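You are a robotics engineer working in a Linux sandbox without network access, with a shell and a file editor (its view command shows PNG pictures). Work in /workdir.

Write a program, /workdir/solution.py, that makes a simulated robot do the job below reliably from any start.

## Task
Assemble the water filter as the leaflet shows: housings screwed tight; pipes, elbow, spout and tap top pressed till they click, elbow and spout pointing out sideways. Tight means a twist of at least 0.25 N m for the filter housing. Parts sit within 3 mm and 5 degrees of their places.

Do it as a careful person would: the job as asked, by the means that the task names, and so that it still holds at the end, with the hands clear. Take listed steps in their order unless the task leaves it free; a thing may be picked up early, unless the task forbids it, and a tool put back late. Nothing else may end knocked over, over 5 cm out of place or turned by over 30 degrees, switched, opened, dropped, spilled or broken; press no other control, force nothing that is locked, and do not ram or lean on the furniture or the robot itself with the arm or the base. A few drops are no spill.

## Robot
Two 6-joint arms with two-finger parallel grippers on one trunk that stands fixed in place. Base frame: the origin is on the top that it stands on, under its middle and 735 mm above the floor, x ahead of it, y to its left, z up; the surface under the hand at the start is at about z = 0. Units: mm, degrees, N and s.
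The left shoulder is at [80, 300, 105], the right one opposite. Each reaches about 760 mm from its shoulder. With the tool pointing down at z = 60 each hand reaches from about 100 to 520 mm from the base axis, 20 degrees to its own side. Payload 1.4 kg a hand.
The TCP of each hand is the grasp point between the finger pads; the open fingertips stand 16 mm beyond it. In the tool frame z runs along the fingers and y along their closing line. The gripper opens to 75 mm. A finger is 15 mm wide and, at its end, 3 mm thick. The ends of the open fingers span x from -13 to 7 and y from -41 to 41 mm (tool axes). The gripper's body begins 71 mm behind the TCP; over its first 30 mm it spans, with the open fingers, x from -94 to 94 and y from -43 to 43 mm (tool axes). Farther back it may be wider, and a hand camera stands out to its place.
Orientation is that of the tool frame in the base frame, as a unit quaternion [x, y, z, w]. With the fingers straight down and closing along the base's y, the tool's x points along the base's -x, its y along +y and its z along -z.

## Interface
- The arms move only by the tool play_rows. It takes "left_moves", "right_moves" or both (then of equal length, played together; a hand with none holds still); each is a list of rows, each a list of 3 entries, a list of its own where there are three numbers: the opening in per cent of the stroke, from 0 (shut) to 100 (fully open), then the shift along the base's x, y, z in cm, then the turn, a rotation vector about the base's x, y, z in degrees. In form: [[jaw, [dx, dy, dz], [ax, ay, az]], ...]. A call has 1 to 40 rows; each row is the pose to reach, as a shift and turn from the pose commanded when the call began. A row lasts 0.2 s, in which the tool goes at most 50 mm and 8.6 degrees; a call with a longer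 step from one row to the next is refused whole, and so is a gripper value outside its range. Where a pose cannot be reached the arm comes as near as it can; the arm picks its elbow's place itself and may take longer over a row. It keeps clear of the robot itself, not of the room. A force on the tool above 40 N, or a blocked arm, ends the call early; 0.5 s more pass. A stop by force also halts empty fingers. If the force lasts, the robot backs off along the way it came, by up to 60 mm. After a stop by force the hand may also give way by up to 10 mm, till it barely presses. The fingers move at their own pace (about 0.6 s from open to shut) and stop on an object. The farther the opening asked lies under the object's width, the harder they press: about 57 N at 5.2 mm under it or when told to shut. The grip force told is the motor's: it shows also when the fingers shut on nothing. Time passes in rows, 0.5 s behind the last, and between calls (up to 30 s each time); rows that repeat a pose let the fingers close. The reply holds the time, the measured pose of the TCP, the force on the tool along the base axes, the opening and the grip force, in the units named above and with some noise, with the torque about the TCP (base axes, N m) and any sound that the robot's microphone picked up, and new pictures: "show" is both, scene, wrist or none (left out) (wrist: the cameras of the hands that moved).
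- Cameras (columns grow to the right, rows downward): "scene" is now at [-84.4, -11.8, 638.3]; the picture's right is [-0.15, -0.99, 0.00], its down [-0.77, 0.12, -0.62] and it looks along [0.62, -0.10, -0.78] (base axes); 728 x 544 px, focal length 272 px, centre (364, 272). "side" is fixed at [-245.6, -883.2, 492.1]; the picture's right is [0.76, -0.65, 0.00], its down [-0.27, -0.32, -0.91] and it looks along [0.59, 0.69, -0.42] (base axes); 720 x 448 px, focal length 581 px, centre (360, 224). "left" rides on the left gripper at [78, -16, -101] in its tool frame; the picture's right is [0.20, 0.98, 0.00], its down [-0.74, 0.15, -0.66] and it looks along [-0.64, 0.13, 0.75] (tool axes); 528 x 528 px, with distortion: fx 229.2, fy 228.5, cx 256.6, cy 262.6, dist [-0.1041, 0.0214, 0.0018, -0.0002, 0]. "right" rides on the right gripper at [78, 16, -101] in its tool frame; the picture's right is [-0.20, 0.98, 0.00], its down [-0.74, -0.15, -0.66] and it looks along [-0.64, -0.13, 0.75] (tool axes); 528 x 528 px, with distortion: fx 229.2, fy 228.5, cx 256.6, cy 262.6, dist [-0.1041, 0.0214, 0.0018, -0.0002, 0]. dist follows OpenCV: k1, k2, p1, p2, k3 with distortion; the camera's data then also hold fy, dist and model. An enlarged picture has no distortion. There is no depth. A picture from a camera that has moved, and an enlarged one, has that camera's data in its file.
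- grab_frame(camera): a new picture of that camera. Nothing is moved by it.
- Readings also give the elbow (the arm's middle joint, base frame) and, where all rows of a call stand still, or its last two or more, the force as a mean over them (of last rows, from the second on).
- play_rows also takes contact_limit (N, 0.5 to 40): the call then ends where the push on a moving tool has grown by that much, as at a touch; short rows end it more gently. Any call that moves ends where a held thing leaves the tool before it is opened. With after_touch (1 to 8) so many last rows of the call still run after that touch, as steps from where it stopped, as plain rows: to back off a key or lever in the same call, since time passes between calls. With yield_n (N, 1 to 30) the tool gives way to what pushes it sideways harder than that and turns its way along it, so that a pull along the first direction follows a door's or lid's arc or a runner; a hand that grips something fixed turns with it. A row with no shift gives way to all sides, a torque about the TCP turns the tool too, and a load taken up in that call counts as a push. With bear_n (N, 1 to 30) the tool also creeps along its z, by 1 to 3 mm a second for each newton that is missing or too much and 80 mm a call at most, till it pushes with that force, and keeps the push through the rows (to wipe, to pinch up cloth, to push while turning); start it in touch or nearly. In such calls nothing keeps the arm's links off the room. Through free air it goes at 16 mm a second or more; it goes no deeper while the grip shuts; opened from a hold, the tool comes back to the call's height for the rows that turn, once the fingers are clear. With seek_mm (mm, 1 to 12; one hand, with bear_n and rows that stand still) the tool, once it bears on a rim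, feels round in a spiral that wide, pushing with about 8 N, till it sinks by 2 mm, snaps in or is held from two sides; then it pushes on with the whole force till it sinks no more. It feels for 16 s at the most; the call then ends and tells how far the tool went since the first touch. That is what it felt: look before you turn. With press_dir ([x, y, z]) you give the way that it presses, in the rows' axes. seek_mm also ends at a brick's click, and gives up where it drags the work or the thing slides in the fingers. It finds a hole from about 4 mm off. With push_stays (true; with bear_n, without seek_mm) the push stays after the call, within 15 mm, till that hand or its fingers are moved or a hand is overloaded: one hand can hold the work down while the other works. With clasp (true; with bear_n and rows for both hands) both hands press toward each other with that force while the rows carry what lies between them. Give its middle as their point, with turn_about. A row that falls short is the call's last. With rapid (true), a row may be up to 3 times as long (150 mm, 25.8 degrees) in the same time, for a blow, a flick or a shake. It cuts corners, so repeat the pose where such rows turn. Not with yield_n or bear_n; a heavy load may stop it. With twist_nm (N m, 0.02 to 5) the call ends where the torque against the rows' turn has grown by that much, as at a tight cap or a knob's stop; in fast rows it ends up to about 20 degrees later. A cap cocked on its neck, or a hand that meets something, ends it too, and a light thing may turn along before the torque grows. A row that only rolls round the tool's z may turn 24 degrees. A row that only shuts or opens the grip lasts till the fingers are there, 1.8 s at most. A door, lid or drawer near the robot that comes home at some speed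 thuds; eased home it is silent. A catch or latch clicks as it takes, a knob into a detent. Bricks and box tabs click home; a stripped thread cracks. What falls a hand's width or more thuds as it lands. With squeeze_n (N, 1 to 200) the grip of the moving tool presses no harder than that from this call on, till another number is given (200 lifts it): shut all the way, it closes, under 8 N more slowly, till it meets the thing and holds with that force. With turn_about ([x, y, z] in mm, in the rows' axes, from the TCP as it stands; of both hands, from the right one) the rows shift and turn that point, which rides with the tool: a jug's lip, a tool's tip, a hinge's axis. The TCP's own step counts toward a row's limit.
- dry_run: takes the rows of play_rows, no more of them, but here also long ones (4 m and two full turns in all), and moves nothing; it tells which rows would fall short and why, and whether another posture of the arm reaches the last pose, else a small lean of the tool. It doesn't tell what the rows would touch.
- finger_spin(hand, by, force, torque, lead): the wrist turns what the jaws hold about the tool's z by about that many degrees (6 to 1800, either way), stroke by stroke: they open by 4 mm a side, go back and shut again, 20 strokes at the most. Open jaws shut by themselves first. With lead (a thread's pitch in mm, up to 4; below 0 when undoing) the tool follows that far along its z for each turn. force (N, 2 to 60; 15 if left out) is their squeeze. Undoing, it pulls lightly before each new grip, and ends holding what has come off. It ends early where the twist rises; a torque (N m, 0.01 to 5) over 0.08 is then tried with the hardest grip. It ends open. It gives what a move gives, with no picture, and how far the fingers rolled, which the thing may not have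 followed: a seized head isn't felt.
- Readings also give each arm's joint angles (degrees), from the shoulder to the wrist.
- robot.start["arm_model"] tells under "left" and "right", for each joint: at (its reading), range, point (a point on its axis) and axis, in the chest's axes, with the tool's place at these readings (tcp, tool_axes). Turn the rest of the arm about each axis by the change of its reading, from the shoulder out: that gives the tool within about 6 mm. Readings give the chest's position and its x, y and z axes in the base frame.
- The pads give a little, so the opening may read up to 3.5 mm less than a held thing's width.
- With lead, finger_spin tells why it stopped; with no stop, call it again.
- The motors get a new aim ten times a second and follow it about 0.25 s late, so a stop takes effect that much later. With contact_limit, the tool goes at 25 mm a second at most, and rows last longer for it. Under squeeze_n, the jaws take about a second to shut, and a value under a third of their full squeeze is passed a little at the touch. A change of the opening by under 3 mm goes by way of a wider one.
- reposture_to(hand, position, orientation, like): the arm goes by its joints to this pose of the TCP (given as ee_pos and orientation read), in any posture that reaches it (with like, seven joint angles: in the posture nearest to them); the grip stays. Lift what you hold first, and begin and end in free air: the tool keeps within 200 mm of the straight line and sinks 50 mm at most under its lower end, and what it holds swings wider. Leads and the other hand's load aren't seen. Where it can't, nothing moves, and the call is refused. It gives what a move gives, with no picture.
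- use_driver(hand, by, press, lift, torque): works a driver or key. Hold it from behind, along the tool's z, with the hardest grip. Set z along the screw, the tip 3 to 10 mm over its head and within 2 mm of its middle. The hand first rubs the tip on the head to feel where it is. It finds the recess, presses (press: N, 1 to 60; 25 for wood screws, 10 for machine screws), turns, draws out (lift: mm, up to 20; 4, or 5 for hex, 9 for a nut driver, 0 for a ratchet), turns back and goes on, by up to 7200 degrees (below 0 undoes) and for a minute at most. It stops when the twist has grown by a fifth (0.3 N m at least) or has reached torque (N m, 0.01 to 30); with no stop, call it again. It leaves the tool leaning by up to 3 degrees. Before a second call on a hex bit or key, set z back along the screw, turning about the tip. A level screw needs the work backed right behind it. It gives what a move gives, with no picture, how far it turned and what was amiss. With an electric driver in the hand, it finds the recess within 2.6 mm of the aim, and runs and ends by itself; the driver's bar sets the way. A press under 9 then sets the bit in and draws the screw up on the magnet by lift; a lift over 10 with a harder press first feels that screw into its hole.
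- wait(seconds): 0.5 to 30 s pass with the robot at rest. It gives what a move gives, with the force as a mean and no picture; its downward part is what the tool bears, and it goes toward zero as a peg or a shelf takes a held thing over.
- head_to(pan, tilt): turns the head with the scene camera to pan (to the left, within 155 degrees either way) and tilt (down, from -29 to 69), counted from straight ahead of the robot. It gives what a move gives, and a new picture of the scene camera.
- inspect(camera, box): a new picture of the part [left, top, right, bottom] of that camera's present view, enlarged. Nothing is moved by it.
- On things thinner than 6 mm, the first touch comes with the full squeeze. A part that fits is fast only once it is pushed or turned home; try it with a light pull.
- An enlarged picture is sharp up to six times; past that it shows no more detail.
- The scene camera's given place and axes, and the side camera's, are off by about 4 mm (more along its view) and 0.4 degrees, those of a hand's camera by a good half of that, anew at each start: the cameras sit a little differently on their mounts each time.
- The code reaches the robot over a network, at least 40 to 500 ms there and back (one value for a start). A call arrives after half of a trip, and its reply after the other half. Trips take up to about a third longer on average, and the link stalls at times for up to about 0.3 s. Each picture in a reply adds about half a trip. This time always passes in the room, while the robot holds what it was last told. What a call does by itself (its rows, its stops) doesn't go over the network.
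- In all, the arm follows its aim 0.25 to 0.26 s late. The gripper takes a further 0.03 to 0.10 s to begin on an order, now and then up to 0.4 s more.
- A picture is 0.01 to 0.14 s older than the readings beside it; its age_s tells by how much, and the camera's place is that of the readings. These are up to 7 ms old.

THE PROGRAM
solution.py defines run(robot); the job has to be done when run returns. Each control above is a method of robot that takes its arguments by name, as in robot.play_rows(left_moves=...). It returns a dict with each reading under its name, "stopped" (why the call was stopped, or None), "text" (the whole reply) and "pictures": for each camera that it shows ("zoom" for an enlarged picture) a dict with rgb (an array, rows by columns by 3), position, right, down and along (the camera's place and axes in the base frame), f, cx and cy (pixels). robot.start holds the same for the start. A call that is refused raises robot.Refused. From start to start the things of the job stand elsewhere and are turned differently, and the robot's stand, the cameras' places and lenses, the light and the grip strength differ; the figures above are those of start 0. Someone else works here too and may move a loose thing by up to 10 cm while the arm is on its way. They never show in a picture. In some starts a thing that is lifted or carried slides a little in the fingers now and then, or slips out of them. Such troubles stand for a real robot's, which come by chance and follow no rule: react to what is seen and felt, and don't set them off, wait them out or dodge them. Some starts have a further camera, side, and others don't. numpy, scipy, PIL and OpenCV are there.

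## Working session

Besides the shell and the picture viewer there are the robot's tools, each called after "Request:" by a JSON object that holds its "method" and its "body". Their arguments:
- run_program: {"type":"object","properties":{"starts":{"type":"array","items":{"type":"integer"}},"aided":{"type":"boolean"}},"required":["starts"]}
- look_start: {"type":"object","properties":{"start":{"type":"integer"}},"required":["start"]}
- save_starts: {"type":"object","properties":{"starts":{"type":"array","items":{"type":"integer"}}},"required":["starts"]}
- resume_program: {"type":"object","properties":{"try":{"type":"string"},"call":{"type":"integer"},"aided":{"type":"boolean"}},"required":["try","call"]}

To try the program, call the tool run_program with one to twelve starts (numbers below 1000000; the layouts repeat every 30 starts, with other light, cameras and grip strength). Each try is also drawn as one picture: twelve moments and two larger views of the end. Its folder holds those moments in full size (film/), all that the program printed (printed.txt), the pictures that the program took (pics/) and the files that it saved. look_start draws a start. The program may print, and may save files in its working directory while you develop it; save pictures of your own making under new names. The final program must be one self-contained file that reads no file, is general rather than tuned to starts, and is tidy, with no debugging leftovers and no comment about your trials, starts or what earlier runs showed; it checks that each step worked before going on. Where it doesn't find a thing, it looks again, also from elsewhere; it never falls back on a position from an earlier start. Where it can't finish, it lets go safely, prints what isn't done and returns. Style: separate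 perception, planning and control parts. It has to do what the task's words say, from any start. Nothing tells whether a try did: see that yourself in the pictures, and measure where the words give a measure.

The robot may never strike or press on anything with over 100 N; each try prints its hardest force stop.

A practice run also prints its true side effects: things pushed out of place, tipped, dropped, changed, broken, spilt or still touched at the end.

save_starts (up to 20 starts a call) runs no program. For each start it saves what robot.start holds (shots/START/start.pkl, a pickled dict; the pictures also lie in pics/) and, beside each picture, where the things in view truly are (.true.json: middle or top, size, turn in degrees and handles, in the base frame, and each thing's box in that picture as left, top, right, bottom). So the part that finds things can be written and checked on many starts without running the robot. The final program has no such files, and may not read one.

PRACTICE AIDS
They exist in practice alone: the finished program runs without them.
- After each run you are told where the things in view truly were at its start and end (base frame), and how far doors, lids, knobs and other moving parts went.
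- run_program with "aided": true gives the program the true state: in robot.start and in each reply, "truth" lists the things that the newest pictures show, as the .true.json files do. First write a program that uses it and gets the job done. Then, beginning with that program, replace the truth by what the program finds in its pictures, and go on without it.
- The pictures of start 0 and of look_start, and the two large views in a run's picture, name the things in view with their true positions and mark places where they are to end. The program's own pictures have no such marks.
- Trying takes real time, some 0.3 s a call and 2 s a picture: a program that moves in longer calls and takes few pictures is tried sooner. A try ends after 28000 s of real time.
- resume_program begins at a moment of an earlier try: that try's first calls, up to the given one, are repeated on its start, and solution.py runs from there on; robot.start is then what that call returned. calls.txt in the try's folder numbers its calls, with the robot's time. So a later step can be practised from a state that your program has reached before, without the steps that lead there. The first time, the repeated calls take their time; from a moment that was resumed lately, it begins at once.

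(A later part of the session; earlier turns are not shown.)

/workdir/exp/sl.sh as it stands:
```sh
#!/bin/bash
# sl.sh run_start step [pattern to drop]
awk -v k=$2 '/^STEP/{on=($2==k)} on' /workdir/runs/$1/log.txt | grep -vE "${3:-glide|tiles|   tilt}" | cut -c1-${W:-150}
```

```bash
cd /workdir && cat src/s85_hands.py src/s90_job.py
```

```text
from s80_eyes import *  #DEV

# ======================================================================================
# CONTROL, THE SKILLS: moving about, taking, seating, pressing and screwing.
# ======================================================================================

# Where a part is tried, in millimetres from where its place is seen, one try after the other.
TRIES = [np.zeros(3)] * 3 + list(1.1 * circle(np.eye(3), 4)[[0, 2, 1, 3]])


class Misfit(Trouble):
    """A part does not go into its place the way it is held."""


class Hands:
    """Both arms at work. One part at most is held: held is the part, grip its pose in the camera's frame,
    place where it is being seated, in the frame of the base or else of the board's holders."""

    def __init__(self, robot):
        self.calibration, self.random = Calibration(), np.random.default_rng(0)
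        self.arms = {hand: Arm(robot, hand, self.calibration) for hand in HANDS}
        self.eyes = Eyes(robot, self.arms, self.calibration)
        self.sightings = dict.fromkeys(HANDS, 0)
        self.held = self.holder = self.grip = self.width = self.back = self.place = self.on_base = self.slack = None

    @property
    def world(self):
        return self.eyes.world

    # ---- moving about ----

    def pathfinder(self, arm, opening=None):
        load = apply(self.grip_in_tool(), self.held.kind.hull) if arm is self.holder else np.zeros((0, 3))
        opening = arm.width if opening is None else max(opening, arm.width)
        return Pathfinder(Surroundings(self.world, self.arms, arm.hand), opening, load, self.random)

    def go_to_any(self, arm, postures, opening=None):
        """Moves an arm through free air to the first of some postures that has a free way. Returns whether any has."""
        pathfinder = self.pathfinder(arm, opening)
        path = next(filter(None, (pathfinder.path(arm.q, q) for q in postures[:4])), None)
        if path is not None:
            arm.travel(path, opening)
        return path is not None

    def go(self, arm, q, opening=None):
        self.make_way(arm)
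        if not self.go_to_any(arm, [q], opening):
            raise Trouble(f"there is no free way for the {arm.hand} arm")

    def make_way(self, arm):
        self.park(self.arms[other(arm.hand)])

    def park(self, arm):
        if np.abs(arm.q - PARKED).max() > 4 * DEG:
            if not self.go_to_any(arm, [PARKED]):
                arm.slide(lifted(arm.tool, 30.0 * EZ))
                if not self.go_to_any(arm, [PARKED]):
                    raise Trouble(f"there is no free way back for the {arm.hand} arm")
            arm.synchronise(PARKED)

    def rise(self):
        """From the starting posture to the parked one, before anything is known of the table."""
        for arm in self.arms.values():
            raised = arm.q.copy()
            raised[1] = -15 * DEG
            arm.travel([raised, PARKED])
            arm.synchronise(PARKED)

    def view_base(self, arm):
        """Looks at the base from the posture that teaches the most about it and about the arm."""
        world, hand = self.world, arm.hand
        self.make_way(arm)
        aim = apply(world.base, np.array([self.random.uniform(-60, 60), 0.0, 20.0]))
        distances = (270, 360) if self.sightings[hand] < 2 else (220, 330)
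        postures = self.pathfinder(arm).viewpoints(aim, distances, world.screens(base=False), 40.0)[0][:30]
        costs = [np.linalg.slogdet(self.calibration.expect(hand, (q, np.zeros(6)), aim)[1])[1] + 1.5 * np.abs(q - arm.q).max()
                 for q in postures]
        self.sightings[hand] += 1
        if self.go_to_any(arm, postures[np.argsort(costs)]) and not self.eyes.sight_base(arm, self.eyes.wrist_view(arm)):
            self.sightings[hand] -= 0.75
            raise Trouble("the base is not where it was")

    def calibrate(self, arm):
        """Gets an arm ready for work: the other one out of its way, and its own errors known."""
        self.make_way(arm)
        while self.sightings[arm.hand] < 6:
            self.view_base(arm)

    def nearest_arm(self, point):
        return min(self.arms.values(), key=lambda arm: norm(ARM_FOOT[arm.hand] - point) - 150.0 * (self.sightings[arm.hand] > 5))

    def view_from_elsewhere(self, arm, part, earlier):
        """Brings the hand's camera to where it sees a part from another side than from some earlier places.
        Returns whether there is such a place."""
        self.calibrate(arm)
        for distances in ((130 + 0.6 * part.kind.shape.reach, 220), (190, 330)):
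            postures, eyes = self.pathfinder(arm).viewpoints(part.middle, distances, self.world.screens([part]), 30.0)
            novelty = np.min([angle_between(eyes - part.middle, eye - part.middle) for eye in earlier], 0)
            costs = 0.3 * np.abs(postures - arm.q).max(1) - np.minimum(novelty, 50 * DEG)
            if self.go_to_any(arm, postures[np.argsort(costs)]):
                return True
        return False

    def examine(self, arm, part, at_hand=False):
        """Looks at a loose part from close by, and from further sides till it shows clearly. at_hand: the first look
        is from where the hand is. Returns whether the part is there; if not, it is struck off."""
        eyes, looks = [arm.eye], []
        for count in range(3):
            if (count or not at_hand) and not self.view_from_elsewhere(arm, part, eyes):
                break
            eyes.append(arm.eye)
            looks += filter(None, [self.eyes.sight_part(arm, part)])
            if looks and (looks[-1][0] > 0.95 or sum(not clarity for clarity, _ in looks) == 2):
                break
        clarity, T = max(looks, key=lambda look: look[0], default=(1.0 - part.doubt, part.T))
        log("   examined", part.kind.name, [c for c, _ in looks], "moved", apply(T, part.kind.shape.middle) - part.middle, part.kind.apart(T, part.T)[1] / DEG)  #DEV
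        if clarity < 0.95 and 2 * sum(not clarity for clarity, _ in looks) > len(looks):
            self.world.refute(part)
            return False
        part.T, part.doubt = T, CLEAR if clarity > 0.95 else UNCLEAR
        return True

    def verify(self, kinds):
        """Examines the faint sightings of some kinds."""
        for part in self.world.loose():
            if part.doubt == UNCHECKED and part.kind in kinds:
                self.examine(self.nearest_arm(part.middle), part)

    def search(self, survey, kinds, found):
        """Looks with the hands' cameras where the head sees badly, till parts of some kinds are found."""
        self.verify(kinds)
        while not found() and survey.worth_while():
            aim = survey.next_aim()
            arm = self.nearest_arm(aim)
            self.calibrate(arm)
            postures, eyes = self.pathfinder(arm).viewpoints(aim, (200, 300), [], 50.0)
            if self.go_to_any(arm, postures[survey.best_eyes(aim, eyes[:25])]):
                view = self.eyes.wrist_view(arm, aim, 170.0)
                survey.seen(view)
                Finder([view], self.world, survey.on_base).add_missing()
                log("  search", aim, "missing", [k.name for k in missing_parts(self.world, CLEAR)], show("search", view, [Outline(view, p.kind.shape, p.T, self.world.screens([p]), 6) for p in self.world.loose()]), now())  #DEV
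                self.verify(kinds)

    # ---- taking and leaving ----

    def grip_in_tool(self):
        return self.calibration.mount(self.holder.hand) @ self.grip

    def held_pose(self):
        return self.holder.camera_frame @ self.grip

    def tool_for(self, T):
        """The tool's pose that brings the held part to T."""
        return T @ inverse(self.grip_in_tool())

    def holding(self):
        return self.holder.hand, inverse(self.grip_in_tool()), self.width, self.back

    def approach(self, part, leg, place):
        """Looks at the part from close by and plans anew, till the hand stands before the grasp of the plan."""
        for _ in range(4):
            arm = self.arms[leg.hand]
            self.calibrate(arm)
            stand_off = leg.source @ leg.T @ shift(z=-leg.back)
            log("  leg", leg.hand, leg.cost, "final" if leg.final else "stop", "tilt", round(angle_between(stand_off[:3, 2], -EZ) / DEG), ">", round(angle_between((leg.target @ leg.T)[:3, 2], -EZ) / DEG), "w", leg.width, "at", part.middle, now())  #DEV
            with self.shunning(leg.source @ leg.T):
                self.go(arm, arm.joints_for(stand_off), float(opening_for(leg.width)))
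            before = arm.q
            if not self.examine(arm, part, at_hand=True):
                raise Trouble(f"the {part.kind.name} is not where it was")
            routers = (Router(self.world, self.arms, part, place, favour=(arm.hand, before), slack=leg.slack + more) for more in (0.0, 1.5))
            leg = next(filter(None, (router.best() for router in routers)), None)
            if leg is None:
                raise Trouble(f"the {part.kind.name} cannot be brought to its place")
            blind = np.abs(arm.q - before).max() > 1.0 * DEG
            if leg.hand == arm.hand and (blind or row_load(arm.tool, leg.source @ leg.T @ shift(z=-leg.back)) < 2.2):
                break
        return leg

    @contextlib.contextmanager
    def shunning(self, tool):
        """If what is done within goes wrong, later plans keep away from this pose of the tool."""
        try:
            yield
        except Trouble:
            self.world.shunned.append(tool)
            raise

    def reach(self, arm, grasp, back, opening):
        """Puts the open fingers round a thing."""
        grasp, brushing = Surroundings(self.world, self.arms, arm.hand).above_floor(grasp, opening)
        stand_off = grasp @ shift(z=-back)
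        if row_load(arm.tool, stand_off) > 0.3 or abs(opening - arm.opening) > 2.0:
            self.go(arm, arm.joints_for(stand_off), opening)
        miss = arm.home_in(grasp, -back * grasp[:3, 2], not brushing)
        if 1.8 < norm(miss[:3]) < 7.0 and not brushing:
            miss = arm.glide(grasp, -10.0 * grasp[:3, 2])
        if norm(miss[:3]) > 4.0:
            arm.slide(stand_off)
            raise Trouble("the fingers met something on their way")

    def close(self, arm, width, back):
        """Shuts the fingers on a thing of a known width."""
        opening = arm.opening
        arm.grip(0.0)
        log("   gripped", arm.width, "of", width)  #DEV
        if not -4.5 < arm.width - width < 3.0:
            arm.grip(opening)
            arm.slide(arm.tool @ shift(z=-back))
            raise Trouble("the fingers did not close on the part")

    def pick(self, part, leg):
        arm = self.arms[leg.hand]
        part.misses += 1
        with self.shunning(leg.source @ leg.T):
            self.reach(arm, leg.source @ leg.T, leg.back, float(opening_for(leg.width)))
            self.close(arm, leg.width, leg.back)
            grip = inverse(arm.tool) @ leg.source
            grip[1, 3] = inverse(leg.T)[1, 3]
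            self.held, self.holder, self.width, self.back, part.held = part, arm, leg.width, leg.back, True
            self.grip, arm.heard = inverse(self.calibration.mount(arm.hand)) @ grip, []
            arm.slide(lifted(arm.tool, leg.lift), 90.0)
            self.look_at_held(FRESH_GRIP)
        part.misses, part.doubt = 0, CLEAR

    def check_held(self):
        """Gives the held part up for lost if the fingers have shut on nothing."""
        if self.held is not None and self.holder.width < 0.4 * self.width:
            log("  LOST", self.held.kind.name, self.holder.width)  #DEV
            self.world.parts.remove(self.held)
            self.held = self.holder = self.place = None
        return self.held is not None

    def look_at_held(self, looseness, radius=None):
        arm, kind = self.holder, self.held.kind
        if not self.check_held():
            raise Trouble(f"the {kind.name} has slipped out of the fingers")
        centre = apply(self.held_pose(), kind.shape.middle * (0.5 if radius else 1.0))
        view = self.eyes.wrist_view(arm, centre, radius or kind.shape.reach + 20.0)
        grip = self.eyes.sight_held(arm, view, kind, self.grip, looseness)
        if grip is None:
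            raise Trouble(f"the {kind.name} is not to be seen in the fingers")
        self.grip = grip
        return view

    def seems_held(self, looseness):
        """Looks at the held part. Returns whether it was seen."""
        with contextlib.suppress(Trouble):
            return self.look_at_held(looseness) is not None
        return False

    def let_go(self):
        arm, part = self.holder, self.held
        arm.relax()
        part.T = self.held_pose()
        part.T = self.world.settled(part) if part.place is None else self.world.base @ part.place
        self.held, self.holder, self.place, part.held = None, None, None, False
        arm.grip(float(opening_for(self.width)))
        arm.slide(arm.tool @ shift(z=-self.back), 90.0)

    def put_down(self, leg):
        arm = self.holder
        self.go(arm, arm.joints_for(self.tool_for(lifted(leg.target, leg.rise))))
        if not self.seems_held(FRESH_GRIP) and self.held is None:
            raise Trouble("the part has slipped out of the fingers")
        around = Surroundings(self.world, self.arms, arm.hand)
        arm.home_in(around.above_floor(self.tool_for(leg.target), opening_for(self.width))[0], 0.7 * leg.rise, False)
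        self.let_go()

    # ---- seating ----

    @property
    def fixture(self):
        return self.world.fixture(self.on_base)

    def offset(self):
        """Where the held part's mouth is, from its place and in the fixture's axes."""
        return apply(inverse(self.fixture), self.held_pose()[:3, 3]) - self.place[:3, 3]

    def over_place(self, height, aside=np.zeros(3)):
        return self.tool_for(self.fixture @ lifted(self.place, aside + height * EZ))

    def hover(self, height, run_up, aside=np.zeros(3)):
        """Brings the held part exactly over its place."""
        for _ in range(3):
            if norm(self.holder.glide(self.over_place(height, aside), run_up * EZ)[:3]) < 3.0:
                return
        raise Trouble(f"the {self.held.kind.name} does not come to stand over its place")

    def look_at_place(self, looseness):
        """Sees the held part and its place in one picture."""
        world, kind = self.world, self.held.kind
        view = self.look_at_held(looseness, 85.0)
        screens = [kind.shape.opaque.moved(self.held_pose())]
        if not self.eyes.sight_fixture(self.holder, view, self.on_base, screens):
            raise Trouble(f"the place for the {kind.name} is not to be seen")
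        for below in world.standing() if kind is GUIDE else ():
            if below.kind in (SEDIMENT, CARBON, RESIN) and below.place is not None and norm((below.place - self.place)[:2, 3]) < 5.0:
                share, T = self.eyes.sight_near(view, below, (1.2, 1.2, 0.6), 0.5, screens=screens)
                top = apply(inverse(world.base) @ T, 90.5 * EZ)
< truncated lines 301-359 >
...s far down as it goes easily. Returns whether that is far enough."""
        kind = self.held.kind
        self.lower({HOUSING: kind.drop - 2.0, GUIDE: 1.0}.get(kind, kind.drop - 0.5 if kind.finish else 0.0))
        for _ in range(8):
            if self.offset()[2] < kind.drop + (-1.0 if kind is HOUSING else 1.0) or self.push(5.0, 1.5) < 0.5:
                break
        return self.offset()[2] < kind.drop + 1.0

    def press(self):
        """Presses a part that has entered its place. Returns whether it clicked."""
        self.lower(1.0)
        for force in (5.0, 9.0, 14.0, 20.0, 26.0):
            if not self.clicked():
                self.push(force, np.clip(self.offset()[2], 0.5, 2.0))
        return self.clicked()

    def clicked(self):
        return [sound for sound in self.holder.heard if sound in ("snap", "click", "pop")][-1:] in (["snap"], ["click"])

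    # ---- screwing ----

    def screw(self, part):
        """Turns a housing clockwise, stroke by stroke, till it is tight."""
        stroke = Stroke(self.world, self.arms, part)
        if stroke.cost >= NEVER:
            raise Trouble("no hand can turn the housing")
        arm = self.arms[stroke.hand]
        log("  stroke", stroke.hand, stroke.cost, stroke.angle / DEG, "tilt", angle_between(stroke.T[:3, 2], -EZ) / DEG, "z", stroke.T[2, 3])  #DEV
        self.calibrate(arm)
        self.go(arm, arm.joints_for(part.T @ stroke.T @ shift(z=-stroke.back)), FULL_OPENING)
        if not self.eyes.sight_base(arm, self.eyes.wrist_view(arm, part.middle, 110.0)):
            raise Trouble("the base is not where it was")
        frame, full = part.T, THREAD_TURNS * 2 * math.pi
        with self.shunning(frame @ stroke.T):
            self.reach(arm, frame @ stroke.T, stroke.back, FULL_OPENING)
            firm = False
            while not firm and part.wound < 1.4 * full:
                self.close(arm, stroke.width, stroke.back)
                start = arm.tool
                firm, angle = self.wind(arm, frame, stroke.angle, full - part.wound)
                part.wound += angle
                frame = recentred(frame, start, arm.tool)
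                log("  wound", part.wound / DEG, firm, "axis", frame[:3, 3] - part.T[:3, 3], now())  #DEV
                arm.grip(FULL_OPENING)
                arm.follow(frame @ turn(2, np.linspace(-angle, 0.0, 3 + int(abs(angle) / (7 * DEG)))[1:]) @ stroke.T)
            self.calibration.loosen_base((3.0, 3.0, 0.3), (0.2, 0.2, 1.5))
            part.finished = firm and part.wound > 0.85 * full
            arm.slide(frame @ stroke.T @ shift(z=-stroke.back), 90.0)
            if not firm:
                part.place, part.wound = None, 0.0
            if not part.finished:
                raise Trouble("the housing jams before it is down" if firm else "the housing does not take the thread")
        self.view_base(arm)

    def wind(self, arm, frame, stroke, to_go):
        """Turns the gripped housing piece by piece, each from where the hand has truly got to, so as not to drag
        the base. to_go: the turn after which it should grow tight. Returns whether it is firm, and the turn made."""
        start, point, axis = arm.tool, apply(frame, 100.0 * EZ), frame[:3, 2]
        turned = lambda: -difference(arm.tool, start)[3:] @ axis
        for _ in range(20):
            before = turned()
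            piece = min(stroke - before, np.clip(to_go - before - 10 * DEG, 14 * DEG, 42 * DEG))
            if piece < 4 * DEG:
                break
            angles = np.linspace(0.0, piece, 5 + int(piece / (14 * DEG)))[1:]
            moves = frame @ turn(2, -angles) @ shift(z=-THREAD_PITCH * angles / (2 * math.pi)) @ inverse(frame)
            try:
                arm.follow(moves @ arm.tool, twist_nm=0.3)
                resisted = turned() < before + piece - 1.5 * DEG
                log("   turn", turned() / DEG, "lag", (before + piece - turned()) / DEG, np.array(arm.reply[arm.hand + "_ft_torque"]), arm.width)  #DEV
            except Stopped:
                resisted = True
            if resisted and self.stands_twist(arm, point, axis):
                return True, turned()
        return False, turned()

    def stands_twist(self, arm, point, axis):
        """Twists the gripped housing ever harder, to over twice what tight means. Returns whether it holds."""
        for twist in (0.3, 0.45, 0.6):
            step = arm.bear(np.r_[0, 0, 0, -twist * axis], point, np.r_[0, 0, 0, -0.3 * DEG * axis])
            log("   twist", twist, step[:3], step[3:] / DEG, np.array(arm.reply[arm.hand + "_ft_torque"]), arm.width)  #DEV
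        arm.relax()
        return -step[3:] @ axis < 1.6 * DEG
from s85_hands import *  #DEV

# ======================================================================================
# CONTROL, THE JOB: the leaflet's steps one after the other, and what to do when one goes wrong.
# ======================================================================================

TROUBLES_PER_STEP = 14
MOVES_PER_STEP = 40
LONGEST_JOB = 4500.0
HEAD_TILTS = (52.0, 45.0, 59.0)


class Job:
    def __init__(self, robot):
        self.hands = Hands(robot)
        self.arms, self.eyes = self.hands.arms, self.hands.eyes
        self.robot = robot
        self.failed_seatings, self.trouble, self.last_stop = 0, None, None

    @property
    def world(self):
        return self.eyes.world

    def begin(self, head_tilt):
        self.hands.rise()
        self.eyes.survey(self.eyes.first_survey(head_tilt))
        all_found = lambda: not missing_parts(self.world, CLEAR)
        self.attempt(self.hands.search, Survey(self.world, self.eyes.head, False), [kind for kind, _ in STEPS], all_found)
        return True

    def attempt(self, action, *arguments):
        """Returns what the action returns, or None after trouble."""
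        try:
            return action(*arguments)
        except (Trouble, self.robot.Refused) as trouble:
            log(" TROUBLE", trouble, now())  #DEV
            self.trouble = trouble
            return None

    def look_round(self):
        for arm in self.arms.values():
            self.hands.park(arm)
        self.eyes.survey(on_base=True)

    # ---- choosing what to carry ----

    def find(self, kind):
        """Searches till there is a loose part of a kind that is seen clearly, or at least from close by."""
        world, hands = self.world, self.hands
        found = lambda: world.loose(kind)
        for part in world.loose(kind):
            if part.doubt != CLEAR and part.misses > 1:
                world.refute(part)
        if not world.loose(kind, CLEAR):
            hands.verify([kind])
        for _ in range(2):
            if not found():
                self.look_round()
                hands.search(Survey(world, self.eyes.head, True), [kind], found)
            if found():
                return
            world.refuted = [entry for entry in world.refuted if entry[0] is not kind]
            world.parts = [part for part in world.parts if part.doubt == CLEAR]
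        raise Trouble(f"no {kind.name} is to be found")

    def cheapest(self, choices, slack):
        """Of some parts with their goals, the one that is easiest to carry, with its goal and its first leg."""
        routes = [(part, goal, Router(self.world, self.arms, part, goal, slack=slack).best()) for part, goal in choices]
        return min((route for route in routes if route[2] is not None), default=None,
                   key=lambda route: route[2].cost + 8.0 * route[0].doubt + 4.0 * route[0].misses)

    def unburdened(self, route, slack):
        """A part that is hard to see or to take is first freed of what lies against it."""
        part = route[0]
        if part.doubt == UNCLEAR or part.misses > 1:
            freeing = self.cheapest([(near, None) for near in self.world.touching(part)], slack)
            if freeing is not None:
                part.doubt, part.misses = min(part.doubt, UNCHECKED), 0
                return freeing
        return route

    def choose(self, kind, target):
        """The part to carry next, where to (None: out of the way), and the first leg. The margins are cut only
        as far as need be."""
        world = self.world
        intruders = world.intruders(kind, target)
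        if not intruders:
            self.find(kind)
        choices = [(part, target if part.kind is kind else None) for part in intruders[:1] or world.loose(kind)]
        for slack in (0.0, 2.0, 4.0):
            route = self.cheapest(choices, slack)
            if route is not None:
                return self.unburdened(route, slack)
            for blocker in (blocker for choice in choices if slack for blocker in blockers(world, self.arms, *choice, slack)):
                route = self.cheapest([(blocker, None)], 0.0) or self.cheapest([(blocker, None)], slack)
                log("  blocker", blocker.kind.name, blocker.middle, slack, route is not None)  #DEV
                if route is not None:
                    return route
        world.shunned = []
        for part, _ in choices:
            self.hands.examine(self.hands.nearest_arm(part.middle), part)
        raise Trouble(f"there is no way to bring the {kind.name} to its place")

    def onward(self, goal):
        """The next leg for the part in the hand, as it truly lies in the fingers."""
        hands, legs = self.hands, []
        router = lambda goal, slack: Router(self.world, self.arms, hands.held, goal, hands.holding(), slack=slack)
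        for slack in (1.5, 3.0, 4.5):
            legs += filter(None, [router(goal, slack).best()])
            if legs and (legs[-1].final or goal is None):
                return legs[-1]
        if legs or goal is not None:
            return legs[0] if legs else self.onward(None)
        leg = router(None, 1.5).set_down_anyhow(hands.holder.hand)
        log("  anyhow", leg and leg.cost)  #DEV
        if leg is None:
            raise Trouble(f"there is nowhere to put the {hands.held.kind.name}")
        return leg

    # ---- one step of the leaflet ----

    def carry(self, kind, place):
        """Carries a part one leg nearer to the place."""
        hands, world = self.hands, self.world
        if hands.held is None:
            part, goal, leg = self.choose(kind, world.base @ place)
            if self.last_stop is not None and goal is not None and leg.cost > self.last_stop.cost - 2.0:
                world.shunned.append(self.last_stop.target @ self.last_stop.T)
            self.last_stop, self.failed_seatings = None, 0
            hands.pick(part, hands.approach(part, leg, goal))
        else:
            seen = hands.seems_held(SLIPPED_GRIP)
            goal = place if seen and hands.held.kind is kind and self.failed_seatings < 2 else None
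        if not hands.check_held():
            raise Trouble(f"the {kind.name} has slipped out of the fingers")
        part, leg = hands.held, self.onward(None if goal is None else world.base @ place)
        log("  onward", leg.cost, "final" if leg.final else "stop", leg.target[:3, 3], leg.target[2, :3])  #DEV
        self.failed_seatings += 1
        self.last_stop = None if leg.final or goal is None else leg
        with hands.shunning(leg.target @ leg.T):
            if not leg.seated:
                return hands.put_down(leg)
            hands.seat(leg)
        if leg.final:
            part.place = pose(hands.place[:3, :3], place[:3, 3])
        hands.let_go()

    def confirm(self, part):
        """Looks whether a part sits in its place, from a second side if need be. If not, it counts as loose again."""
        arm = min(self.arms.values(), key=lambda arm: norm(arm.tool[:3, 3] - part.middle))
        self.hands.calibration.loosen_base((1.5, 1.5, 0.3), (0.2, 0.2, 0.5))
        well, seen = self.eyes.sits_well(arm, part) if norm(arm.tool[:3, 3] - part.middle) < 200.0 else (False, None)
        if not well and part.kind.finish != "click" and self.hands.view_from_elsewhere(arm, part, [arm.eye]):
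            well, seen = self.eyes.sits_well(arm, part)
        part.finished = well or part.kind.finish == "click"
        if not part.finished:
            part.place = None
            if seen is None:
                self.world.parts.remove(part)
            else:
                part.T = seen
            raise Trouble(f"the {part.kind.name} does not sit in its place")

    def occupant(self, kind, place):
        return next((part for part in self.world.parts if part.kind is kind and part.place is not None
                     and norm(part.place[:3, 3] - place[:3, 3]) < 5.0), None)

    def advance(self, kind, place):
        """Does the next thing that a step needs."""
        part = self.occupant(kind, place)
        if part is None:
            self.carry(kind, place)
        elif kind is HOUSING:
            self.hands.screw(part)
        else:
            self.confirm(part)
        return True

    def recover(self):
        """After trouble: gets the hands clear, and takes stock."""
        hands = self.hands
        for arm in self.arms.values():
            arm.synchronise()
        if hands.check_held() and hands.place is not None and norm(hands.offset()[:2]) < 15.0 and hands.offset()[2] < hands.held.kind.hover:
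            if hands.clicked():
                hands.held.place = hands.place
                hands.let_go()
            else:
                hands.withdraw(hands.held.kind.hover)
        hands.place = None
        self.failed_seatings += isinstance(self.trouble, Misfit)
        self.look_round()
        return True

    def fit(self, kind, place):
        """Does one step of the leaflet. Returns whether it is done."""
        troubles, self.world.shunned, self.last_stop = 0, [], None
        for _ in range(MOVES_PER_STEP):
            if not self.attempt(self.advance, kind, place):
                troubles += 1
                self.attempt(self.recover)
            part = self.occupant(kind, place)
            if part is not None and part.finished:
                return True
            if troubles == TROUBLES_PER_STEP or max(arm.time for arm in self.arms.values()) > LONGEST_JOB:
                break
        return False

    def leave(self):
        """Puts down what is held, and takes both hands out of the way."""
        hands = self.hands
        for _ in range(3):
            if hands.check_held():
                self.attempt(lambda: hands.put_down(self.onward(None)))
        if hands.held is not None:
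            self.attempt(hands.let_go)
        for arm in self.arms.values():
            self.attempt(hands.park, arm)


def run(robot):
    job, left = Job(robot), list(STEPS)
    if any(job.attempt(job.begin, tilt) for tilt in HEAD_TILTS):
        while left and job.fit(*left[0]):
            left.pop(0)
        job.leave()
    if left:
        print(f"Stopped because {job.trouble}. Not fitted: " + ", ".join(kind.name for kind, _ in left))
    else:
        print("The water filter is assembled.")
```

```bash
cd /workdir && sed -n 296,362p src/s85_hands.py; for r in 1 6 7; do echo "=========== $r"; W=130 exp/sl.sh 016_start$r 14 'glide|patterns|sight|slipped|look prior|socketed' | head -60; done
```

```text
            raise Trouble(f"the place for the {kind.name} is not to be seen")
        for below in world.standing() if kind is GUIDE else ():
            if below.kind in (SEDIMENT, CARBON, RESIN) and below.place is not None and norm((below.place - self.place)[:2, 3]) < 5.0:
                share, T = self.eyes.sight_near(view, below, (1.2, 1.2, 0.6), 0.5, screens=screens)
                top = apply(inverse(world.base) @ T, 90.5 * EZ)
                log("   support", share, top - below.place[:3, 3], show("support", view, [Outline(view, below.kind.shape, T, screens)]))  #DEV
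                if share > 0.3:
                    self.place = pose(self.place[:3, :3], top)
        log("  at", self.offset())  #DEV
        around = Surroundings(world, self.arms, self.holder.hand, slack=max(3.0, self.slack + 1.0))
        tools = np.array([self.over_place(height) for height in (0.0 if kind.finish == "click" else kind.drop, kind.entry + 13.0)])
        if around.solve(tools)[1].min() < 2.0 * DEG or around.hand_gaps(tools, self.width).min() < -0.5:
            raise Trouble(f"the {kind.name} has moved in the fingers")

    def seat(self, leg):
        """Lowers the held part into a place; at the end of its route, a part that clicks is pressed home."""
        arm, kind = self.holder, self.held.kind
        upright = kind.twins[-1] if leg.target[2, 2] < 0 else np.eye(4)
        self.on_base, self.slack = self.world.over_base(leg.target[:3, 3]), leg.slack
        self.place, self.grip = inverse(self.fixture) @ leg.target @ upright, self.grip @ upright
        # A spare socket may stand higher than the part's own.
        entry = kind.entry + (3.0 if self.on_base and not leg.final else 0.0)
        self.go(arm, arm.joints_for(self.over_place(kind.hover + entry - kind.entry)))
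        self.look_at_place(FRESH_GRIP)
        if kind is HOUSING:
            self.hover(kind.hover - 3.0, 5.0)
            arm.slide(self.over_place(entry + 14.0))
        for aside in TRIES:
            self.hover(entry + 5.0, 8.0, aside)
            self.look_at_place(KNOWN_GRIP)
            arm.glide(self.over_place(kind.entry - 3.5, aside), (entry - kind.entry + 9.0) * EZ, free=False)
            self.calibration.loosen_base((0.7, 0.7, 0.2), (0.1, 0.1, 0.2))
            log("  entered", self.offset(), "of", kind.entry)  #DEV
            for _ in range(2):
                astray = (aside - self.offset()) * (1.0, 1.0, 0.0)
                if self.offset()[2] > kind.entry - 2.5 and norm(astray) < 4.0:
                    self.push(3.5, 1.0, astray)
            entered = self.offset()[2] < kind.entry - 2.5 and norm(self.offset()[:2]) < 6.0
            if entered and (self.press() if leg.final and kind.finish == "click" else self.sink()):
                return
            self.withdraw(entry + 11.0)
        raise Misfit(f"the {kind.name} does not go in")

    def withdraw(self, height):
        """Takes the held part straight up to a height over its place."""
        self.holder.relax()
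        self.holder.slide(lifted(self.holder.tool, (height - self.offset()[2]) * self.fixture[:3, 2]))

    def lower(self, height):
        if self.offset()[2] > height + 1.5:
            self.holder.slide(lifted(self.holder.tool, (height - self.offset()[2]) * self.fixture[:3, 2]), 25.0)
            log("  down", self.offset())  #DEV

    def push(self, force, depth, aside=np.zeros(3)):
        """Pushes the held part down with a force, following it by a depth, and sideways by a small shift.
        Returns how far it sank."""
        down, aside = -self.fixture[:3, 2], self.fixture[:3, :3] @ aside
        load, step = force * down + aside * min(1.0, 1.5 / (norm(aside) + 1e-9)), depth * down + aside
        step = self.holder.bear(np.r_[load, 0, 0, 0], self.held_pose()[:3, 3], np.r_[step, 0, 0, 0])
        log("  push", force, self.offset(), "read", np.array(self.holder.reply[self.holder.hand + "_wrist_force"]), self.holder.width)  #DEV
        return step[:3] @ down

    def sink(self):
        """Takes a part that has entered its place as far down as it goes easily. Returns whether that is far enough."""
        kind = self.held.kind
        self.lower({HOUSING: kind.drop - 2.0, GUIDE: 1.0}.get(kind, kind.drop - 0.5 if kind.finish else 0.0))
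        for _ in range(8):
=========== 1
STEP 14 elbow [call 214 t 558 cpu 84 mem 330]
  leg right 22.07 stop tilt 19 > 12 w 37.60 at [223.1 6.63 17.3] [call 214 t 558 cpu 87 mem 330]
   examined elbow (1.20) moved [1.75 1.48 -1.11] 7.42
  leg right 19.53 stop tilt 37 > 53 w 34.40 at [224.9 8.11 16.2] [call 216 t 571 cpu 89 mem 330]
   examined elbow (0.96) moved [-4.42 3.60 1.53] 1.20
  leg right 22.25 stop tilt 27 > 90 w 10.70 at [220.4 11.7 17.7] [call 218 t 577 cpu 92 mem 330]
   examined elbow (1.23) moved [7.68 -1.04 0.81] 3.34
 TROUBLE the fingers met something on their way [call 224 t 594 cpu 95 mem 330]
   tiles #76
survey (hous[511,510,72]0.55 hous[412,586,61]0.53 hous[518,274,73]0.52 oran[203,435,49]0.85 seal[277,-297,22]0.87 seal[277,-212,22
  leg right 21.60 stop tilt 8 > 9 w 34.40 at [228.1 10.7 18.5] [call 237 t 602 cpu 102 mem 330]
   examined elbow (1.24) moved [-0.77 -5.37 -2.73] 4.20
   gripped 13.50 of 7.94
 TROUBLE the fingers did not close on the part [call 245 t 630 cpu 108 mem 330]
   tiles #85
survey (hous[511,510,72]0.55 hous[412,586,61]0.53 hous[518,274,73]0.52 oran[203,435,49]0.85 seal[277,-297,22]0.87 seal[277,-212,22
  leg right 21.95 stop tilt 7 > 9 w 34.40 at [227.3 5.30 15.8] [call 258 t 639 cpu 115 mem 330]
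   examined elbow (1.21) moved [-0.40 -0.95 -0.34] 1.39
   gripped 31.30 of 34.40
   held 0.41 [-0.11 -1.06 -0.97] [1.37 1.78 1.57] #94
  onward 20.48 stop [286.2 -456.1 7.40] [-0.08 -1.00 0.00]
   held 0.43 [0.24 0.11 -0.83] [0.82 0.17 -0.23] #95
  leg right 13.76 stop tilt 45 > 45 w 34.40 at [267.1 -459.2 6.65] [call 272 t 693 cpu 131 mem 330]
   examined elbow (1.22) moved [7.50 8.33 0.14] 1.67
 TROUBLE the fingers met something on their way [call 278 t 711 cpu 133 mem 330]
   tiles #97
survey (hous[511,510,72]0.55 hous[412,586,61]0.53 hous[518,274,73]0.52 oran[203,435,49]0.85 seal[277,-297,22]0.87 seal[277,-212,22
  leg right 16.63 stop tilt 30 > 60 w 34.40 at [271.1 -452.1 6.50] [call 291 t 716 cpu 139 mem 330]
   examined elbow (1.31) moved [-4.92 -3.44 0.03] 1.13
   gripped 31.80 of 34.40
   held 0.76 [2.77 -0.51 -0.23] [2.41 0.32 2.17] #106
  onward 13.91 stop [384.2 -36.6 46.3] [-0.00 0.00 1.00]
   held 0.81 [-0.44 0.82 0.90] [0.35 -0.58 -0.05] #107
  at [3.35 0.63 26.9]
   held 0.76 [0.04 -0.25 0.14] [0.34 0.13 -0.06] #109
  at [-1.08 -1.20 19.7]
  entered [-1.20 -0.71 6.66] of 10.60
  down [-1.29 -0.68 5.91]
  leg right 5.68 final tilt 45 > 45 w 14.84 at [394.3 -36.3 65.4] [call 309 t 771 cpu 146 mem 330]
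   examined elbow (1.16) moved [0.41 -3.76 -0.26] 12.28
   gripped 13.40 of 14.84
   held 0.47 [-1.18 0.09 -0.03] [0.20 -1.67 -1.22] #113
  onward 3.12 final [311.5 238.4 47.3] [0.00 0.00 1.00]
   held 0.47 [-0.64 -0.04 0.33] [-0.33 0.11 0.38] #114
  at [1.69 1.34 30.1]
   held 0.54 [-3.28 -0.04 4.65] [-0.40 6.82 0.65] #116
  at [-0.88 -1.36 15.1]
  entered [-2.78 -3.16 10.2] of 10.60
   held 0.59 [-0.08 -0.09 0.08] [0.11 0.25 0.05] #118
  at [0.60 0.86 18.2]
  entered [-1.42 -0.07 5.54] of 10.60
  down [-2.31 0.59 0.50]
  push 5.00 [-1.84 0.15 -1.64] read [1.10 2.20 7.00] 13.40
  push 9.00 [-1.91 -1.26 -3.91] read [-0.80 -0.90 11.5] 13.30
   TEXT 332 (stopped in row 3 (right hand): the arm was blocked; the commanded pose is now the measured one)
 TROUBLE the right arm was stopped: stopped in row 3 (right hand): the arm was blocked; the commanded pose is now the measured one
FAILED 14
  anyhow 2.18
   held 0.55 [0.76 0.28 -1.31] [0.41 1.06 0.86] #120
=========== 6
STEP 14 elbow [call 123 t 344 cpu 56 mem 317]
  leg right 23.91 stop tilt 4 > 4 w 37.60 at [418.4 -519.3 6.56] [call 123 t 344 cpu 60 mem 317]
   examined elbow (1.20) moved [-1.45 -2.33 -0.66] 6.48
   gripped 36.60 of 37.60
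   held 0.75 [-1.70 0.41 1.73] [-0.46 -1.95 0.28] #52
  onward 20.72 stop [328.8 -186.1 19.4] [-0.08 1.00 0.00]
   held 0.72 [-0.42 -0.85 0.83] [0.36 -0.45 0.08] #53
  leg right 16.11 stop tilt 45 > 45 w 34.40 at [309.7 -197.6 18.7] [call 138 t 395 cpu 71 mem 317]
   examined elbow (1.05) moved [6.05 -3.81 -0.70] 0.97
   gripped 31.90 of 34.40
   held 0.32 [-15.0 -2.43 21.2] [5.59 12.0 -0.28] #55
  onward 9.50 stop [308.2 -385.7 11.8] [0.00 0.00 1.00]
   held 0.49 [0.57 -0.10 1.04] [1.32 -2.90 -3.42] #56
  at [0.10 5.59 21.8]
   held 0.61 [16.1 0.55 -25.4] [-2.23 -0.79 -2.33] #58
  at [-1.03 3.01 44.1]
 TROUBLE the elbow has moved in the fingers [call 150 t 430 cpu 78 mem 317]
   tiles #60
survey (hous[381,463,28]0.60 hous[212,483,28]0.56 hous[358,192,74]0.49 oran[356,92,62]0.82 seal[224,-356,22]0.87 seal[224,-271,22]
   held 0.39 [-1.23 0.38 1.47] [-2.36 -5.72 3.12] #68
  onward 11.41 stop [309.6 -452.9 11.8] [0.00 -0.00 1.00]
   held 0.72 [0.21 0.01 -1.21] [0.71 0.47 -1.06] #69
  at [-3.34 -1.86 23.3]
   held 0.73 [0.02 0.03 0.03] [0.15 0.00 0.17] #71
  at [-0.21 -2.20 15.9]
  entered [0.33 1.04 11.4] of 10.60
  push 3.50 [0.06 -1.38 9.91] read [0.20 4.20 3.70] 31.90
  push 3.50 [0.82 1.71 10.6] read [0.60 -1.20 3.80] 31.90
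   held 0.71 [0.20 -0.15 -0.04] [-0.28 -0.36 0.03] #73
  at [-0.04 0.96 16.2]
  entered [1.09 0.88 11.5] of 10.60
  push 3.50 [-0.02 -0.23 10.7] read [1.10 3.60 3.60] 31.90
  push 3.50 [0.91 0.60 11.1] read [1.20 -3.40 5.00] 31.90
   held 0.71 [-0.20 -0.03 -0.10] [0.00 -0.02 0.04] #75
  at [-0.70 -0.78 16.1]
  entered [1.01 1.54 11.6] of 10.60
  push 3.50 [-0.84 -0.94 10.3] read [-1.10 7.70 3.60] 31.90
  push 3.50 [0.68 0.76 11.2] read [-1.60 -4.60 3.90] 31.90
   held 0.71 [0.15 0.08 0.20] [-0.05 -0.04 0.14] #77
  at [1.18 0.56 15.0]
  entered [2.15 2.18 11.7] of 10.60
  push 3.50 [-0.55 -0.20 10.6] read [0.90 0.60 2.70] 31.90
  push 3.50 [1.75 1.24 11.3] read [-2.80 -1.90 5.00] 31.90
   held 0.69 [-0.07 -0.04 -0.04] [-0.13 -0.13 -0.05] #79
  at [-0.94 -0.33 14.9]
  entered [0.31 -0.22 11.2] of 10.60
  push 3.50 [-0.77 -0.29 9.91] read [1.70 -0.30 6.00] 31.90
  push 3.50 [-0.10 -1.76 10.2] read [-2.00 6.50 2.50] 31.90
   held 0.71 [-0.12 -0.05 -0.09] [-0.08 0.05 -0.01] #81
  at [-1.13 0.30 15.2]
  entered [0.47 1.66 11.3] of 10.60
  push 3.50 [-1.65 0.79 10.3] read [1.50 4.50 2.30] 31.90
  push 3.50 [0.35 1.84 11.0] read [-2.40 3.80 4.70] 31.90
   held 0.71 [0.11 0.00 0.10] [0.03 0.09 0.06] #83
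  at [0.50 -0.42 16.4]
  entered [2.21 0.97 11.5] of 10.60
  push 3.50 [0.39 -1.14 10.3] read [0.40 8.70 2.70] 31.90
  push 3.50 [2.11 -0.09 10.7] read [-0.80 -2.40 6.90] 31.90
 TROUBLE the elbow does not go in [call 215 t 528 cpu 88 mem 317]
   tiles #85
=========== 7
STEP 14 elbow [call 124 t 294 cpu 48 mem 327]
  leg right 1.43 final tilt 0 > 0 w 14.84 at [351.3 -301.1 31.4] [call 124 t 294 cpu 48 mem 327]
   examined elbow (0.95 0.98) moved [3.80 8.91 -1.99] 50.54
   drift [0.12 -0.12 0.50 -1.02 0.29 0.58] [0.08 -0.47 -0.01 -0.28 0.16 0.18]
   gripped 32.30 of 34.40
   held 0.25 [-6.95 0.02 -3.27] [-0.35 52.5 -3.59] #55
  onward 11.68 stop [357.2 -202.1 12.5] [0.00 -0.00 1.00]
   held 0.46 [-0.35 -0.59 1.76] [-0.25 -1.09 0.23] #56
  at [2.02 0.13 22.2]
   held 0.42 [-0.44 0.08 -0.20] [-0.15 -0.01 0.18] #58
  at [-0.47 -1.10 15.3]
  entered [2.05 -0.33 10.4] of 10.60
  push 3.50 [-2.57 -0.64 10.1] read [3.40 -0.10 1.50] 32.30
  push 3.50 [1.12 -0.72 10.6] read [-3.90 -0.40 0.10] 32.30
   held 0.37 [-0.18 0.18 0.07] [-0.05 0.11 -0.14] #60
  at [0.53 -0.16 16.0]
  entered [1.73 0.80 10.4] of 10.60
  push 3.50 [0.80 -0.37 10.0] read [3.80 2.90 3.50] 32.30
  push 3.50 [-0.45 0.36 10.4] read [1.40 -0.70 2.50] 32.30
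   held 0.46 [0.15 -0.17 0.06] [0.14 0.11 -0.04] #62
  at [0.13 0.39 15.8]
  entered [2.24 0.90 10.1] of 10.60
  push 3.50 [-1.62 -0.88 10.1] read [3.20 3.10 4.70] 32.30
  push 3.50 [0.06 0.43 10.8] read [-5.50 -3.20 0.80] 32.30
   held 0.45 [0.03 -0.13 0.02] [0.02 -0.03 0.11] #64
  at [1.00 0.65 15.8]
  entered [2.86 0.86 8.14] of 10.60
  push 3.50 [1.76 0.97 7.71] read [6.20 -0.90 -1.50] 32.30
  down [2.89 1.50 5.34]
  leg right 1.43 final tilt 0 > 0 w 14.84 at [351.6 -193.3 30.3] [call 167 t 366 cpu 57 mem 327]
   examined elbow (0.79 1.14) moved [-0.37 1.52 -1.89] 15.78
   gripped 13.70 of 14.84
   held 0.33 [-0.09 -0.08 0.36] [-0.34 -3.51 -0.22] #70
  onward 0.06 final [139.8 -38.8 44.3] [-0.01 -0.00 1.00]
   held 0.45 [-6.86 -1.94 8.36] [0.52 3.13 2.19] #71
  at [4.65 -5.43 13.1]
   held 0.53 [-0.04 -0.01 -0.12] [-0.36 0.33 0.04] #73
  at [-0.36 -0.81 16.2]
  entered [-0.11 0.53 5.68] of 10.60
  down [0.40 1.44 2.18]
  push 5.00 [0.81 1.08 1.25] read [0.40 3.70 10.4] 13.70
  push 9.00 [1.07 0.59 -0.36] read [0.40 1.40 11.9] 13.70
  push 14.00 [-0.98 0.40 -6.58] read [-1.10 1.00 14.3] 13.70
  push 20.00 [-1.04 0.16 -7.36] read [0.10 -0.70 23.9] 13.70
  push 26.00 [-3.04 -1.64 -10.6] read [0.20 -1.30 25.5] 13.70
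   held 0.51 [0.14 0.03 -0.05] [-0.11 0.34 0.16] #75
  at [-0.73 0.74 14.2]
  entered [0.17 -1.31 6.21] of 10.60
  down [0.69 -0.51 2.00]
  push 5.00 [1.23 -0.92 1.39] read [0.80 1.80 9.50] 13.70
  push 9.00 [1.24 -1.19 -0.19] read [-0.60 0.00 11.4] 13.70
  push 14.00 [-1.23 -1.25 -6.40] read [-0.40 0.20 12.8] 13.70
  push 20.00 [-0.85 -1.70 -7.08] read [-0.40 0.60 22.7] 13.70
  push 26.00 [-1.94 -3.62 -9.57] read [0.40 0.70 26.4] 13.70
   held 0.47 [-0.19 -0.05 -0.16] [-0.00 -0.06 -0.17] #77
  at [0.90 -0.48 15.9]
  entered [-0.62 0.17 6.80] of 10.60
  down [-0.54 0.26 2.08]
  push 5.00 [-0.30 -0.24 1.42] read [-1.30 -3.30 6.60] 13.70
  push 9.00 [-0.02 -0.69 -0.06] read [0.00 1.40 11.6] 13.70
```

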